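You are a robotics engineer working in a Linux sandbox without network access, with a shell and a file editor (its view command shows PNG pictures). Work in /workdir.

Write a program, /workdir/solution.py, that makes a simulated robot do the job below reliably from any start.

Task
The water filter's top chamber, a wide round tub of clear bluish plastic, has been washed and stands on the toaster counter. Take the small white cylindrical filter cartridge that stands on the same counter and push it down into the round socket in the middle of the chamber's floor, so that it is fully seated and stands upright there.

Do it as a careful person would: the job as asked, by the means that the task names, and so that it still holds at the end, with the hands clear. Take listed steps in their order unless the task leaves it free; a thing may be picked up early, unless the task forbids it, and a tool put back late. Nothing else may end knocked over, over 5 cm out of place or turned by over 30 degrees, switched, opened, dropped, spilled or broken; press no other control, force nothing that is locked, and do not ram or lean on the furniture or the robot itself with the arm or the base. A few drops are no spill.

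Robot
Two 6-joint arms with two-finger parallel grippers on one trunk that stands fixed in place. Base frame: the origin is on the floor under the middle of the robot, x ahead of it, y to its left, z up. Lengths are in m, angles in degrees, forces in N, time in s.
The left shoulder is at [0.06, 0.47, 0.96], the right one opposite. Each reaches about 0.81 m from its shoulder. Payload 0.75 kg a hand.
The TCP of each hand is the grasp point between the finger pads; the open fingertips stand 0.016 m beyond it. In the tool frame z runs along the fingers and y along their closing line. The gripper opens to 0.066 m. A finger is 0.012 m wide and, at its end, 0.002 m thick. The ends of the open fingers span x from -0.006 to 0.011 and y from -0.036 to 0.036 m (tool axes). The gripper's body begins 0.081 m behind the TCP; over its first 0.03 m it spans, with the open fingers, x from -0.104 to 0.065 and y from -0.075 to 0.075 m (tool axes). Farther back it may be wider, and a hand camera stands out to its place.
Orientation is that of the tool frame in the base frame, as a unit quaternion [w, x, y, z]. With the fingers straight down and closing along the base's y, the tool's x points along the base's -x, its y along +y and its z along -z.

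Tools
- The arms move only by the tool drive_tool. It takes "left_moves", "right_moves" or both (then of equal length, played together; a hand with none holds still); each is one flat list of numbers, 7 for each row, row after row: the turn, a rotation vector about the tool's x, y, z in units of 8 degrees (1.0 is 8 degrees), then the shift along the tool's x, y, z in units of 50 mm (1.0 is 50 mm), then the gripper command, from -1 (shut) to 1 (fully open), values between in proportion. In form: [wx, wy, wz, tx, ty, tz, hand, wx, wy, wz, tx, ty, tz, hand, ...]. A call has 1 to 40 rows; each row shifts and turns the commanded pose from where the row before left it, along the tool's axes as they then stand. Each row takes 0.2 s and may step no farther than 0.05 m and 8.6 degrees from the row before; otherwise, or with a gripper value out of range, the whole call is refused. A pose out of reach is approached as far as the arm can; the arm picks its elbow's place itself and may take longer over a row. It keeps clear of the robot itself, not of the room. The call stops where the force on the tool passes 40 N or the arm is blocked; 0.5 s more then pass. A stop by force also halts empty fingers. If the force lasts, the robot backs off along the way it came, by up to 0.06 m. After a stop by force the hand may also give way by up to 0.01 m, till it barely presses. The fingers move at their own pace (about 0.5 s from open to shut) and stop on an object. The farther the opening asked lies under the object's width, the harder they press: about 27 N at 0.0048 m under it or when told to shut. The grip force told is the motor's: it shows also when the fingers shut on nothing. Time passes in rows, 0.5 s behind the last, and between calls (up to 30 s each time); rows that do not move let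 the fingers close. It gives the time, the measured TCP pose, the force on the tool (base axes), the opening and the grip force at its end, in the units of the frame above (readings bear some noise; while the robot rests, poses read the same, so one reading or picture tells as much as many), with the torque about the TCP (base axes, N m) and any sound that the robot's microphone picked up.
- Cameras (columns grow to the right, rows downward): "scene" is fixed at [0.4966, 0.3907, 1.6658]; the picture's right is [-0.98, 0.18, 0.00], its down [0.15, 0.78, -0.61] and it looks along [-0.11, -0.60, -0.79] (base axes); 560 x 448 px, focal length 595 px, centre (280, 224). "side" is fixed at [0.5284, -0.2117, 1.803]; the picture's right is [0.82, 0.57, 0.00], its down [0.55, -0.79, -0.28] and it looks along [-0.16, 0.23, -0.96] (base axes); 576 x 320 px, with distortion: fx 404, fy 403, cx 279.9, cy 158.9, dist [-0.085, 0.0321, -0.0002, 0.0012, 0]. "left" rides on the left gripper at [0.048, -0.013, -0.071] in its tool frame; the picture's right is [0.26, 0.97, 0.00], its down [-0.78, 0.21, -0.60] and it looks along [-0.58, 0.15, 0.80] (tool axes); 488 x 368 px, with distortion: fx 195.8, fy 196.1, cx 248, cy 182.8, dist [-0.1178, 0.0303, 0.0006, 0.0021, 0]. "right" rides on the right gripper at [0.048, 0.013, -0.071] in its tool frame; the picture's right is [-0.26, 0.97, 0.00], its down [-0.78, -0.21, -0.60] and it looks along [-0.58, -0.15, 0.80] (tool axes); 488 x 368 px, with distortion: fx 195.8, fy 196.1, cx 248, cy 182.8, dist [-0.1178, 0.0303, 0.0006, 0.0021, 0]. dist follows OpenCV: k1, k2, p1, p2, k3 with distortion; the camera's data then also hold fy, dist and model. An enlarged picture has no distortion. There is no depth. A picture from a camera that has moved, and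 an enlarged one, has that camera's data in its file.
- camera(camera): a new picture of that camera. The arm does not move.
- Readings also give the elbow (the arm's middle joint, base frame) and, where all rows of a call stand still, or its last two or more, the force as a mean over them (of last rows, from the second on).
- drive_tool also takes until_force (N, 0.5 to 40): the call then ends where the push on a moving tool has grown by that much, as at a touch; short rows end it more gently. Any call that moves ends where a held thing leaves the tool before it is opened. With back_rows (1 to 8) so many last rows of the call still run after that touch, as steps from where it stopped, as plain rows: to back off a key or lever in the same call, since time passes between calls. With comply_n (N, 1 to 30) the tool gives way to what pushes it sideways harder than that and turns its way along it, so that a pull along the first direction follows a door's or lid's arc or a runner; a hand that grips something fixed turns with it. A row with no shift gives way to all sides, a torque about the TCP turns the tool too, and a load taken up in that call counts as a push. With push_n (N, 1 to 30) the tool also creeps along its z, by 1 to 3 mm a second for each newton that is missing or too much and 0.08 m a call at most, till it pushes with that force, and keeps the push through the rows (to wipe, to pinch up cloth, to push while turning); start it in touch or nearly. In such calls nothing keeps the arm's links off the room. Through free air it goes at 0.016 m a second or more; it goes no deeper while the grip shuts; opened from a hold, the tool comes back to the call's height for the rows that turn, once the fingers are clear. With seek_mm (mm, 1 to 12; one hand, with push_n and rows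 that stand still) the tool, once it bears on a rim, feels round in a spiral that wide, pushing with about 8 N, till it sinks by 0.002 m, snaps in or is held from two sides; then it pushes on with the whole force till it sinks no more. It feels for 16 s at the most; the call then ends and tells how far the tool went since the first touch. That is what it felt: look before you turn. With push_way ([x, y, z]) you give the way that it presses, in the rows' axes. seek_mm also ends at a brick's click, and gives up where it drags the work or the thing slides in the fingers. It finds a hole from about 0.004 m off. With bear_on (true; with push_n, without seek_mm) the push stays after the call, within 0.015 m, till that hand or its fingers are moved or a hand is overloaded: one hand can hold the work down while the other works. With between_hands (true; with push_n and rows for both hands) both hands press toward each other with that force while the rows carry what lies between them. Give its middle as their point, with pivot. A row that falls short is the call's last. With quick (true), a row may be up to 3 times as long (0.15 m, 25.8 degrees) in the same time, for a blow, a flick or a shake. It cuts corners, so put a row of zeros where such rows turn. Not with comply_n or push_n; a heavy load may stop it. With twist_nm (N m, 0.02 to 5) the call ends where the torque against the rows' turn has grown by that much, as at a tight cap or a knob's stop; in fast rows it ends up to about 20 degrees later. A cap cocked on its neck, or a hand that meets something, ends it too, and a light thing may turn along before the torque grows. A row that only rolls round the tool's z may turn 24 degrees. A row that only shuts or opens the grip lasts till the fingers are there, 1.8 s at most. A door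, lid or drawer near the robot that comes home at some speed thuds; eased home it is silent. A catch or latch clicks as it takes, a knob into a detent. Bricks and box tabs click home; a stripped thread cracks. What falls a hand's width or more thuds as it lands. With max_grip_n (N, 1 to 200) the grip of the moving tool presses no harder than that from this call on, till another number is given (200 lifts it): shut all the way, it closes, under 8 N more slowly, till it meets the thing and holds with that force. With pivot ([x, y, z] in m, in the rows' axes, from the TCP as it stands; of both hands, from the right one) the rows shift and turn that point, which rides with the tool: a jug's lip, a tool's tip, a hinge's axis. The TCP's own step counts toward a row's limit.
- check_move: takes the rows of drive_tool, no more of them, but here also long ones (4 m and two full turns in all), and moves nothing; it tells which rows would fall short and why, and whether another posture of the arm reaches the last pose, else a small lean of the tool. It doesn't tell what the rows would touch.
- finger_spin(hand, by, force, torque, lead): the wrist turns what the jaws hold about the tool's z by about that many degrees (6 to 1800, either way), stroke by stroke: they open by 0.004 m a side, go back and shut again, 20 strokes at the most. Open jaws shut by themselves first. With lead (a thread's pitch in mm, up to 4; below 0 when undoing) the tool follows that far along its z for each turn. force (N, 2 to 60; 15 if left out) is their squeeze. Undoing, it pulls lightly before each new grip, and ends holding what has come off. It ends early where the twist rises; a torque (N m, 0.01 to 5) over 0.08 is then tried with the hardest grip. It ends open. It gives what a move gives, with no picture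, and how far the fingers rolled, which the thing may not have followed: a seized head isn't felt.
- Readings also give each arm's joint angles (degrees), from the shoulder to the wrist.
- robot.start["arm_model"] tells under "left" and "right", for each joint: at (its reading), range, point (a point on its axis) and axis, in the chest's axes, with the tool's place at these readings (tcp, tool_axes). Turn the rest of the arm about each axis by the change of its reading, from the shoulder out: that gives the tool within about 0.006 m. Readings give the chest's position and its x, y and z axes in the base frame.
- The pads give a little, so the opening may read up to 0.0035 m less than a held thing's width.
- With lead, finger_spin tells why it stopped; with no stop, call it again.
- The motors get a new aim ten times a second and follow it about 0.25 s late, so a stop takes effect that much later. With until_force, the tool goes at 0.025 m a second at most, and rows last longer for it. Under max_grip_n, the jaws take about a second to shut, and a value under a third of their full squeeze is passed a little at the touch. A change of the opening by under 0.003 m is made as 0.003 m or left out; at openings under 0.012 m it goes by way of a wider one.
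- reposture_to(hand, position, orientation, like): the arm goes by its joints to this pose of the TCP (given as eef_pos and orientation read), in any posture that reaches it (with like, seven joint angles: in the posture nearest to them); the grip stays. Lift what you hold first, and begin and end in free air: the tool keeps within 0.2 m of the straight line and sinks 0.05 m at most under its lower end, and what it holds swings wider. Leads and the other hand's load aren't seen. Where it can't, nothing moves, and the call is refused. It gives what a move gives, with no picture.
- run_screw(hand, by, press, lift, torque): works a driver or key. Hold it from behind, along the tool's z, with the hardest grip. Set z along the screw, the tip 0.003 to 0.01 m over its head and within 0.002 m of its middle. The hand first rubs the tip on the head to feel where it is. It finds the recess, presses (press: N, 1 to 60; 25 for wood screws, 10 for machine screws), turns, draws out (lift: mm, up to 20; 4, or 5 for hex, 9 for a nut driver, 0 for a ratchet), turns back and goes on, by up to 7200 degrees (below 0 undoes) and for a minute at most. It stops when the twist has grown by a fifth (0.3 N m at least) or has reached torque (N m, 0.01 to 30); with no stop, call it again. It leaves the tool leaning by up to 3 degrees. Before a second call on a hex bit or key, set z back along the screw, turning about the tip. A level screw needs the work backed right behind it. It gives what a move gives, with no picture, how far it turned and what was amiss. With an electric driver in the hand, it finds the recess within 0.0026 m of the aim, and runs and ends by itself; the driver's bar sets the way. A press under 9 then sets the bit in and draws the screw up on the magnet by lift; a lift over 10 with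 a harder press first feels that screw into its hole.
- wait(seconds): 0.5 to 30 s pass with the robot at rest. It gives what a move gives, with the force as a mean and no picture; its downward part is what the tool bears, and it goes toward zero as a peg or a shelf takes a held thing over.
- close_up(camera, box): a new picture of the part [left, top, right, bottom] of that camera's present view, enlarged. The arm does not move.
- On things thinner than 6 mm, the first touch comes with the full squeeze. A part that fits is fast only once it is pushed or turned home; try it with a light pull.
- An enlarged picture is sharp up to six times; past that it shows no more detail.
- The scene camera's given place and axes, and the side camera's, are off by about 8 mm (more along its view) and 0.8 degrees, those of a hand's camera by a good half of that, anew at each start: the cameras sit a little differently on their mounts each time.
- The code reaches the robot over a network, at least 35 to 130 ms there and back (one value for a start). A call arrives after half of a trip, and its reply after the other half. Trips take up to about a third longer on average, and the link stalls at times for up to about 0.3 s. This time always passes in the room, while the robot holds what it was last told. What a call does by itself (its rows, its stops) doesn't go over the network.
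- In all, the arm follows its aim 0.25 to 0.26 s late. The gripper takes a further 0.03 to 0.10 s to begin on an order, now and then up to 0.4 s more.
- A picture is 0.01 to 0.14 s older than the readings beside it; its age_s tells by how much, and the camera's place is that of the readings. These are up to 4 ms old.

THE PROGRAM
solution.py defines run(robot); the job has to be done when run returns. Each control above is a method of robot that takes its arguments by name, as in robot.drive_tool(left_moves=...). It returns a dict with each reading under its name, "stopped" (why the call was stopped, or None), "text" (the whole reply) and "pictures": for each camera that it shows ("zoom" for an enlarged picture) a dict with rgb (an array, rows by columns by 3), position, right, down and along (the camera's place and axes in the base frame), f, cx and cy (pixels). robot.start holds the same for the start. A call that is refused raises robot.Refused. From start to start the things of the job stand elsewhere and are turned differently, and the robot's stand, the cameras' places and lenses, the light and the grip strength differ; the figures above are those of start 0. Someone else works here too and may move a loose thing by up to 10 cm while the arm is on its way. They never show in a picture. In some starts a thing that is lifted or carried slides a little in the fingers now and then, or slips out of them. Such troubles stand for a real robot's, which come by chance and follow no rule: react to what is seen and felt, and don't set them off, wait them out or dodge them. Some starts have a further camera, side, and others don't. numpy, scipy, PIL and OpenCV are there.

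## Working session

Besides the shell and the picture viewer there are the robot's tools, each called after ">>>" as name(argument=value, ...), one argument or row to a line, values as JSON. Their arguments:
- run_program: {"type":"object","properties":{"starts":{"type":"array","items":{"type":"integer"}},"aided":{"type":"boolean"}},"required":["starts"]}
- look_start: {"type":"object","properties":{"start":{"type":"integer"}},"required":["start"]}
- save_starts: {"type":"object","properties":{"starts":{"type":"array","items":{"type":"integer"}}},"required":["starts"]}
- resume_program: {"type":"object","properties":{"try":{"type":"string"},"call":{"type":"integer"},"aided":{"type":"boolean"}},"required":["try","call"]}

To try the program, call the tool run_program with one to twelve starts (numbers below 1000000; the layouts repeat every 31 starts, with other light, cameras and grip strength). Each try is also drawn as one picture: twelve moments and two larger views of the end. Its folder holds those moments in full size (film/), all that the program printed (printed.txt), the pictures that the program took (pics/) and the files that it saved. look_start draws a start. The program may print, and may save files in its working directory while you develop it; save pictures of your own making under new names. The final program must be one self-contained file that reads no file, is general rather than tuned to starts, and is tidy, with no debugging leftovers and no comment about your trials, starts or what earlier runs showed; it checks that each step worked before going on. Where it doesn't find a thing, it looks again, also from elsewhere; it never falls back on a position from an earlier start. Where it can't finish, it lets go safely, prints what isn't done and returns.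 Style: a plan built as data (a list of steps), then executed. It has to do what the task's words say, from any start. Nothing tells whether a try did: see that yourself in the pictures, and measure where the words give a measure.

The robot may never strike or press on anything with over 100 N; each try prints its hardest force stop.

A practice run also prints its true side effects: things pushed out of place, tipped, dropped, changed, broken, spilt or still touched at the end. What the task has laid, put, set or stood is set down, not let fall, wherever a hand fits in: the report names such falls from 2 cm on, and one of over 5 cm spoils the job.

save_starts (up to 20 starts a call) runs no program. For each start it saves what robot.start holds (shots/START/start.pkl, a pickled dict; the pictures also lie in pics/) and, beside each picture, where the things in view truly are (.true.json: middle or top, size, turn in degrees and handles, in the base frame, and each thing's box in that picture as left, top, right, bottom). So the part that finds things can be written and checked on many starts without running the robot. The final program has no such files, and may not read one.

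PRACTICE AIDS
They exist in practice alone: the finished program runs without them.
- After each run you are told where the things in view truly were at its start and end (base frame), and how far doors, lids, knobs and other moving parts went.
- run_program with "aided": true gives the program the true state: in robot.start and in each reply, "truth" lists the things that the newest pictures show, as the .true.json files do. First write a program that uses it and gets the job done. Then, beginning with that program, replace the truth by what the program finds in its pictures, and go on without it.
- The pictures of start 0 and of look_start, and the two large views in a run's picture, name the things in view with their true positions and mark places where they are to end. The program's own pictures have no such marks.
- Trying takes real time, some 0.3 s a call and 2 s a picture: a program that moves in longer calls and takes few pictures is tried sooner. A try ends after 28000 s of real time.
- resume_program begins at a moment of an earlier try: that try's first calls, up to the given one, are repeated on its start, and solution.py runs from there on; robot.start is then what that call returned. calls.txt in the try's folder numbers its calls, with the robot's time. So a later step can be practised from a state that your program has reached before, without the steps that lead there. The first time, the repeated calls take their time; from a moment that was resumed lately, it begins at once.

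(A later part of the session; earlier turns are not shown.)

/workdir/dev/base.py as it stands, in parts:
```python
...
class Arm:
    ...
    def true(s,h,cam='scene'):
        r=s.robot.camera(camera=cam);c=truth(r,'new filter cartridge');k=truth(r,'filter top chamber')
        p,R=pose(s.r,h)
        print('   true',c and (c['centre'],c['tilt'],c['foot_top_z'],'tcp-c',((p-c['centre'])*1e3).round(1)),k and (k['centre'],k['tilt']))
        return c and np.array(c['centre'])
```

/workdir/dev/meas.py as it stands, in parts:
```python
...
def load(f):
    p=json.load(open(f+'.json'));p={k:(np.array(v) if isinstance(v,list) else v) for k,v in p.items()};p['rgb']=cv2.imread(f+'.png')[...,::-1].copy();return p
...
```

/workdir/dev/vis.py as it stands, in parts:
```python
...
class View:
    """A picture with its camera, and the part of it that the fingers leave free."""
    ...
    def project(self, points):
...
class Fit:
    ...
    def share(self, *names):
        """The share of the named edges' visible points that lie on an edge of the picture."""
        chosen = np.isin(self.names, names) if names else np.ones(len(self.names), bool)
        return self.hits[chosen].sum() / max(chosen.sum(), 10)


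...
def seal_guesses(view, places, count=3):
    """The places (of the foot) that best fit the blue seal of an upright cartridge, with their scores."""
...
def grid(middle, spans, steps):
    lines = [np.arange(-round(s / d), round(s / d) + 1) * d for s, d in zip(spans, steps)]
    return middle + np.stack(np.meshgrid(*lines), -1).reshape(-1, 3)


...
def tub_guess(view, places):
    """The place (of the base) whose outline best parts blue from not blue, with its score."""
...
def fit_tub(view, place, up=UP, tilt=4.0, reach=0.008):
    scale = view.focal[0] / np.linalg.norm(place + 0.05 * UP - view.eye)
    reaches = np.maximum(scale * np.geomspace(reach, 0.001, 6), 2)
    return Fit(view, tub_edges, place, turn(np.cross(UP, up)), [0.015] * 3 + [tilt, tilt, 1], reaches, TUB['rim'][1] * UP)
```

View /workdir/m.png

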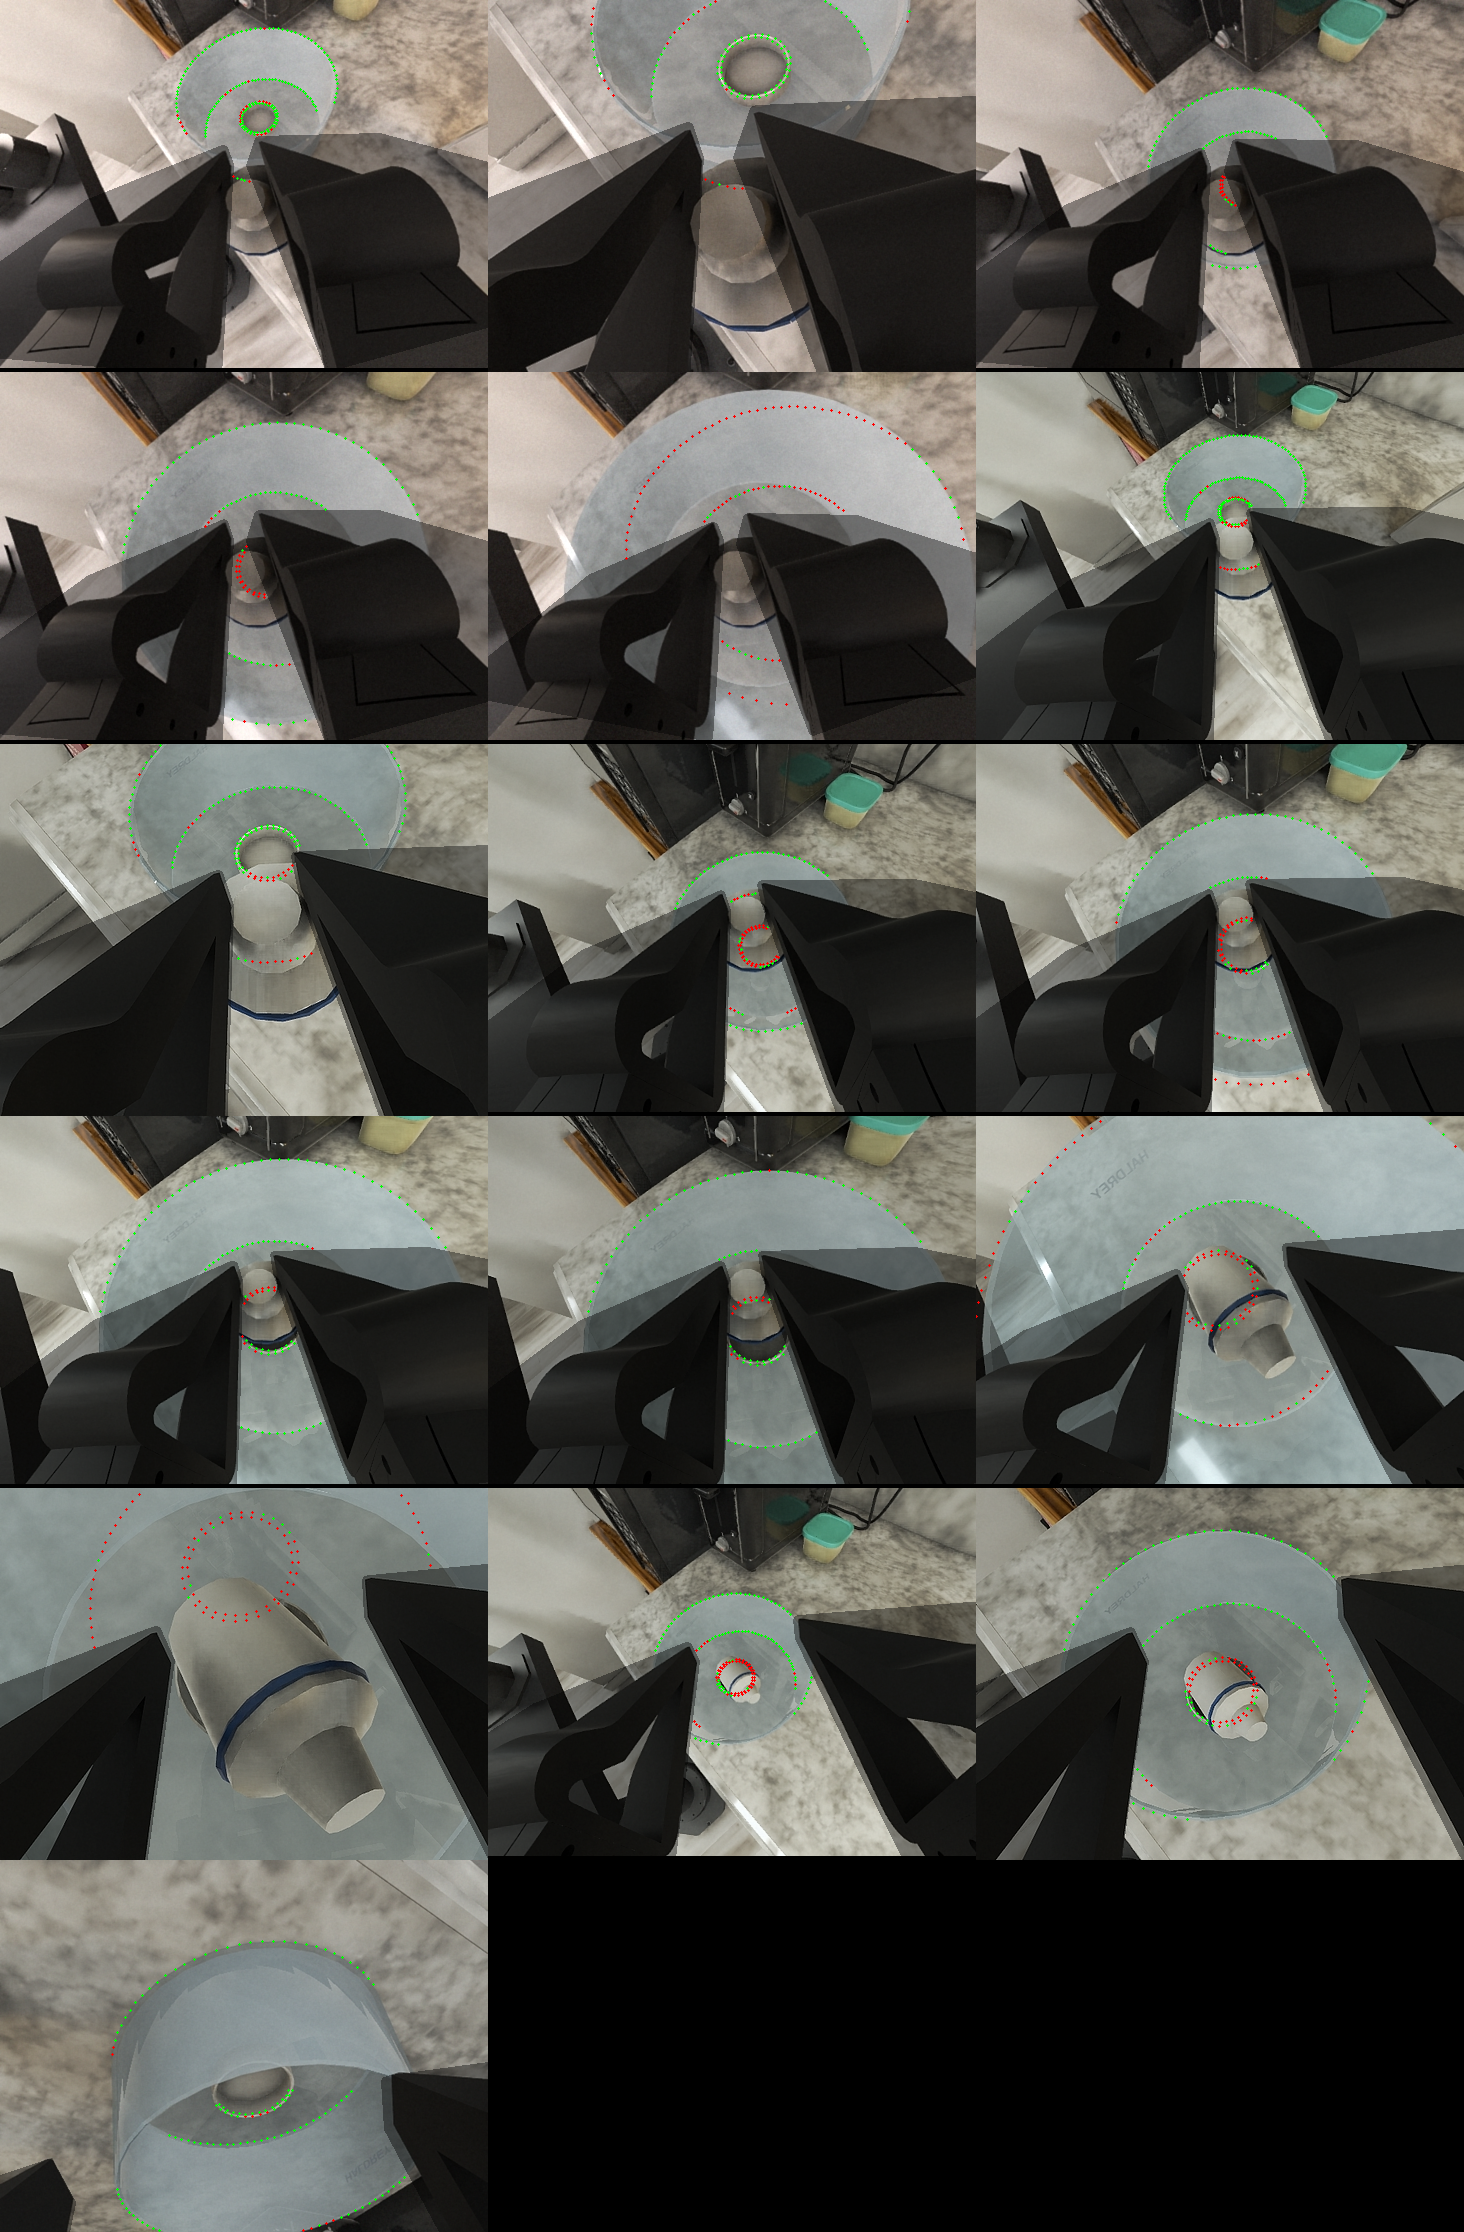

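```bash
cd /workdir; sed -i "s/^TUB = {.*/TUB = {'base': (0.0945, 0.0), 'floor': (0.0918, 0.001), 'bore': (0.0258, 0.020), 'socket': (0.0286, 0.020),/" dev/vis.py; cat > dev/ts.py <<'E'
import sys,pickle,time,json,glob;sys.path.insert(0,'dev')
from tv import *
def inview(v,P,m=0):
    uv=v.project(P);return P[(uv>m).all(1)&(uv<np.array(v.rgb.shape[1::-1])-m).all(1)]
for s in list(range(20))+list(range(31,51)):
    T={}
    for f in glob.glob('shots/%d/pics/*.true.json'%(s%31))+glob.glob('shots/%d/pics/*.true.json'%(s%31+31)):
        for t in json.load(open(f))['things']: T[t['name']]=t
    k=np.array(T.get('filter cartridge socket',{}).get('top') or T['filter top chamber']['centre']);c=np.array(T['new filter cartridge']['centre']);k[2]=c[2]=0.91
    S=pickle.load(open('shots/%d/start.pkl'%s,'rb'));line='%2d'%s
    for cam in ('scene','side'):
        v=View(S['pictures'][cam]);t=time.time()
        sc,g=tub_guess(v,grid([0.62,0,0.91],[0.3,0.5,0],[0.008,0.008,1]));f=fit_tub(v,g,tilt=1,reach=0.012)
        G=seal_guesses(v,inview(v,grid([0.62,0,0.91],[0.3,0.55,0],[0.002,0.002,1])),6)
        rank=[i for i,(a,b) in enumerate(G) if np.linalg.norm(b-c)<0.04]
        line+=' | tub %.2f %.2f e%3.0f  cart rank %s %.2f/%.2f e%3.0f'%(sc,f.share('rim'),np.linalg.norm((f.place-k)[:2])*1e3,rank[0] if rank else '-',G[rank[0]][0] if rank else 0,max(a for i,(a,b) in enumerate(G) if i not in rank),np.linalg.norm(G[rank[0]][1]-c)*1e3 if rank else 0)
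    print(line,'%.1f'%(time.time()-t))
E
python dev/ts.py
```

```text
 0 | tub 0.65 0.93 e 24  cart rank 0 0.13/0.09 e 24 | tub 0.80 0.93 e  8  cart rank - 0.00/0.12 e  0 0.9
 1 | tub 0.93 1.00 e 21  cart rank 0 0.09/0.08 e 31 | tub 0.81 1.00 e 17  cart rank - 0.00/0.03 e  0 1.2
 2 | tub 0.58 0.85 e  4  cart rank 0 0.19/0.08 e 18 | tub 0.79 0.89 e  9  cart rank 3 0.08/0.19 e  8 0.8
 3 | tub 0.84 0.98 e  1  cart rank 0 0.37/0.13 e 10 | tub 0.89 1.00 e 10  cart rank 0 0.18/0.06 e 12 0.7
 4 | tub 0.97 1.00 e  4  cart rank 2 0.09/0.11 e  6 | tub 0.94 1.00 e  9  cart rank - 0.00/0.07 e  0 0.8
 5 | tub 0.74 1.00 e 11  cart rank 0 0.12/0.07 e  9 | tub 0.76 0.98 e  2  cart rank - 0.00/0.10 e  0 1.2
 6 | tub 0.80 1.00 e 10  cart rank 0 0.08/0.06 e  6 | tub 0.86 1.00 e  2  cart rank - 0.00/0.20 e  0 1.1
 7 | tub 0.95 0.98 e  3  cart rank 0 0.21/0.09 e  4 | tub 0.81 0.96 e  9  cart rank 0 0.11/0.04 e  9 0.7
 8 | tub 0.97 0.98 e 30  cart rank 2 0.07/0.08 e 34 | tub 0.94 1.00 e  6  cart rank 3 0.10/0.13 e  8 1.2
 9 | tub 0.81 1.00 e 19  cart rank 0 0.14/0.14 e  6 | tub 0.94 1.00 e  7  cart rank 4 0.06/0.12 e  9 1.3
10 | tub 0.89 0.98 e 19  cart rank 0 0.19/0.09 e 17 | tub 0.84 0.97 e  1  cart rank 0 0.06/0.06 e  3 0.9
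11 | tub 0.90 0.86 e  7  cart rank 0 0.21/0.15 e 19 | tub 0.94 0.97 e 10  cart rank 1 0.09/0.09 e 14 1.1
12 | tub 0.98 1.00 e  9  cart rank 0 0.29/0.07 e 14 | tub 0.95 1.00 e 10  cart rank 1 0.06/0.09 e  7 1.2
13 | tub 0.88 0.91 e 16  cart rank 0 0.18/0.07 e 18 | tub 0.76 0.69 e  9  cart rank 0 0.32/0.11 e 14 1.3
14 | tub 0.78 0.98 e 24  cart rank 0 0.33/0.11 e 28 | tub 0.89 0.98 e  3  cart rank - 0.00/0.13 e  0 1.0
15 | tub 0.86 0.88 e 14  cart rank 0 0.37/0.15 e 17 | tub 0.73 0.92 e  6  cart rank - 0.00/0.08 e  0 1.1
16 | tub 0.68 0.95 e  3  cart rank 0 0.13/0.07 e 17 | tub 0.80 0.95 e  2  cart rank - 0.00/0.06 e  0 0.9
17 | tub 0.89 1.00 e 21  cart rank 0 0.34/0.09 e 14 | tub 0.91 1.00 e  6  cart rank - 0.00/0.11 e  0 1.1
18 | tub 0.87 1.00 e 20  cart rank 0 0.09/0.05 e 13 | tub 0.87 1.00 e  7  cart rank - 0.00/0.09 e  0 1.0
19 | tub 0.91 0.98 e 18  cart rank 0 0.53/0.11 e  9 | tub 0.64 0.96 e  6  cart rank - 0.00/0.10 e  0 0.8
31 | tub 0.85 0.98 e  9  cart rank 0 0.22/0.08 e 10 | tub 0.83 1.00 e  9  cart rank 0 0.10/0.07 e  4 1.3
32 | tub 0.94 1.00 e  4  cart rank - 0.00/0.08 e  0 | tub 0.79 1.00 e  3  cart rank 1 0.05/0.07 e  3 1.1
33 | tub 0.80 0.95 e 12  cart rank 0 0.23/0.06 e 16 | tub 0.82 0.98 e  7  cart rank - 0.00/0.13 e  0 1.2
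34 | tub 0.95 1.00 e  3  cart rank 0 0.22/0.08 e  2 | tub 0.91 0.98 e  9  cart rank 1 0.05/0.09 e  8 1.1
35 | tub 0.92 0.94 e 11  cart rank 0 0.14/0.10 e  8 | tub 0.89 0.93 e  1  cart rank 3 0.04/0.11 e  1 1.4
36 | tub 0.85 1.00 e  7  cart rank 0 0.25/0.14 e  9 | tub 0.78 1.00 e  2  cart rank 2 0.02/0.06 e  1 1.2
37 | tub 0.94 0.98 e 11  cart rank 1 0.11/0.13 e 18 | tub 0.71 0.96 e  5  cart rank 0 0.05/0.01 e  6 0.8
38 | tub 0.63 0.96 e  8  cart rank 0 0.20/0.10 e 10 | tub 0.88 0.84 e  3  cart rank - 0.00/0.07 e  0 0.9
39 | tub 0.88 0.98 e  6  cart rank 0 0.09/0.07 e 10 | tub 0.89 0.98 e  2  cart rank - 0.00/0.08 e  0 1.1
40 | tub 0.74 0.94 e  7  cart rank 0 0.14/0.13 e  7 | tub 0.60 0.90 e  1  cart rank - 0.00/0.07 e  0 0.8
41 | tub 0.79 0.98 e 15  cart rank 0 0.41/0.12 e 14 | tub 0.89 1.00 e  9  cart rank 3 0.07/0.13 e  6 0.8
42 | tub 0.72 0.94 e  5  cart rank 0 0.51/0.14 e 17 | tub 0.92 1.00 e 11  cart rank 0 0.10/0.07 e  7 1.1
43 | tub 0.96 0.96 e  9  cart rank 0 0.17/0.08 e 11 | tub 0.76 1.00 e  4  cart rank 0 0.06/0.05 e  5 0.8
44 | tub 0.92 1.00 e 10  cart rank 0 0.24/0.09 e  7 | tub 0.91 1.00 e 12  cart rank 0 0.10/0.04 e 15 0.9
45 | tub 0.84 0.98 e 10  cart rank 0 0.12/0.08 e  8 | tub 0.78 0.98 e  3  cart rank - 0.00/0.10 e  0 1.0
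46 | tub 0.72 1.00 e  1  cart rank 0 0.21/0.05 e  4 | tub 0.67 0.95 e  4  cart rank 0 0.09/0.03 e  3 0.7
47 | tub 0.99 1.00 e  6  cart rank - 0.00/0.13 e  0 | tub 0.90 0.90 e  7  cart rank 1 0.09/0.10 e  6 0.9
48 | tub 0.88 1.00 e  3  cart rank 0 0.21/0.09 e  6 | tub 0.94 1.00 e  7  cart rank 5 0.03/0.06 e  9 0.8
49 | tub 0.80 0.94 e  8  cart rank 0 0.23/0.08 e 27 | tub 0.88 1.00 e  7  cart rank 0 0.08/0.07 e  6 0.8
50 | tub 0.78 0.98 e  4  cart rank 0 0.18/0.12 e 15 | tub 0.79 1.00 e  6  cart rank - 0.00/0.05 e  0 0.9
```

```bash
cd /workdir; ls dev; wc -l dev/vis.py; cat runs/011_start6/calls.txt | head -8; grep -n -i "reposture" -r runs/*/calls.txt | head -3; python - <<'E'
import pickle
S=pickle.load(open('shots/0/start.pkl','rb'));print([k for k in S]);print(S['arm_model']['right'])
import numpy as np
for s in range(20):
    S=pickle.load(open('shots/%d/start.pkl'%s,'rb'));print(s,np.round(S['left_eef_pos'],2),np.round(S['left_orientation'],1),np.round(S['right_eef_pos'],2),np.round(S['right_orientation'],1),np.round(S['right_joint angles'])[[0,4,6]])
E
```

```text
base.py
collect.py
meas.py
mont.py
prof.py
prof2.py
prof3.py
reach.py
t1.py
tf.py
tf2.py
ts.py
tt.py
tv.py
vis.py
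305 dev/vis.py
1 1.2 s drive_tool
2 1.2 s close_up
3 6.0 s drive_tool
4 6.1 s camera
5 7.2 s drive_tool
6 7.3 s camera
7 7.4 s close_up
8 9.1 s drive_tool
['stopped', 'text', 'time', 'left_eef_pos', 'left_orientation', 'left_contact_force', 'left_wrist_torque', 'left_gripper_width', 'left_gripper_force', 'left_joint angles', 'left_elbow', 'right_eef_pos', 'right_orientation', 'right_contact_force', 'right_wrist_torque', 'right_gripper_width', 'right_gripper_force', 'right_joint angles', 'right_elbow', 'chest position', 'chest axes', 'pictures', 'arm_model']
{'at': [49.15, 0.18, 0.0, 74.94, 0.06, 105.46, 49.04], 'range': [[-175.0, 175.0], [-104.0, 70.0], [0.0, 0.0], [2.0, 178.0], [-175.0, 175.0], [-105.0, 126.0], [-175.0, 175.0]], 'point': [[0.06, -0.47, -0.048], [0.06, -0.47, 0.0], [0.06, -0.47, 0.0], [0.0996, -0.4243, 0.2998], [0.226, -0.2781, 0.3512], [0.2892, -0.205, 0.3769], [0.2884, -0.2057, 0.2721]], 'axis': [[0.0, 0.0, 1.0], [-0.7564, 0.6541, 0.0], [0.0, 0.0, 0.0], [-0.7564, 0.6541, 0.0], [0.6322, 0.731, 0.2569], [-0.7566, 0.6539, 0.0009], [-0.0072, -0.0069, -1.0]], 'slides': [False, False, False, False, False, False, False], 'tcp': [0.2878, -0.2063, 0.1771], 'tool_axes': [[-1.0, -0.0014, 0.0064], [-0.0014, 1.0, -0.0069], [-0.0064, -0.0069, -1.0]]}
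0 [0.28 0.07 1.14] [-0.  0.  1.  0.] [ 0.29 -0.21  1.14] [-0. -0.  1. -0.] [49.  0. 49.]
1 [0.3  0.47 1.17] [-0. -0.  1.  0.] [ 0.19 -0.7   1.16] [-0.  0.  1.  0.] [-60.  -0. -60.]
2 [0.29 0.05 1.13] [-0.  0.  1.  0.] [ 0.31 -0.18  1.14] [-0.  0.  1. -0.] [50.  0. 50.]
3 [0.29 0.05 1.13] [-0.  0.  1.  0.] [ 0.28 -0.21  1.14] [-0. -0.  1. -0.] [49.  0. 49.]
4 [0.28 0.06 1.14] [-0.  0.  1.  0.] [ 0.31 -0.18  1.14] [-0. -0.  1. -0.] [50. -0. 50.]
5 [0.28 0.09 1.14] [-0.  0.  1.  0.] [ 0.31 -0.17  1.14] [-0. -0.  1. -0.] [50. -0. 50.]
6 [0.4  0.47 1.13] [-0.  0.  1.  0.] [ 0.31 -0.28  1.14] [-0.  0.  1. -0.] [37.  0. 37.]
7 [0.28 0.06 1.14] [-0.  0.  1.  0.] [ 0.29 -0.21  1.14] [-0.  0.  1. -0.] [49.  0. 49.]
8 [0.28 0.07 1.14] [-0.  0.  1.  0.] [ 0.28 -0.22  1.14] [-0.  0.  1. -0.] [49.  0. 49.]
9 [0.4  0.47 1.13] [-0. -0.  1.  0.] [ 0.3  -0.19  1.14] [-0.  0.  1. -0.] [50. -0. 50.]
10 [0.28 0.07 1.14] [-0.  0.  1.  0.] [ 0.3  -0.19  1.14] [-0.  0.  1. -0.] [50.  0. 50.]
11 [0.3  0.47 1.16] [-0. -0.  1.  0.] [ 0.31 -0.17  1.14] [-0. -0.  1. -0.] [50.  0. 50.]
12 [0.28 0.09 1.14] [-0.  0.  1.  0.] [ 0.29 -0.2   1.16] [-0.  0.  1. -0.] [49.  0. 49.]
13 [0.28 0.06 1.14] [-0.  0.  1.  0.] [ 0.31 -0.28  1.17] [-0.  0.  1. -0.] [37.  0. 37.]
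14 [0.26 0.12 1.14] [-0.  0.  1.  0.] [ 0.31 -0.17  1.14] [-0.  0.  1. -0.] [50.  0. 50.]
15 [0.3  0.47 1.17] [-0. -0.  1.  0.] [ 0.3  -0.29  1.17] [-0.  0.  1. -0.] [37. -0. 37.]
16 [0.28 0.07 1.14] [-0.  0.  1.  0.] [ 0.28 -0.21  1.14] [-0. -0.  1. -0.] [49.  0. 49.]
17 [0.3  0.47 1.16] [-0.  0.  1.  0.] [ 0.29 -0.2   1.14] [-0. -0.  1. -0.] [49.  0. 49.]
18 [0.28 0.07 1.14] [-0.  0.  1.  0.] [ 0.26 -0.13  1.16] [-0. -0.  1. -0.] [60.  0. 59.]
19 [0.3  0.47 1.16] [-0. -0.  1.  0.] [ 0.29 -0.21  1.14] [-0.  0.  1. -0.] [49.  0. 49.]
```

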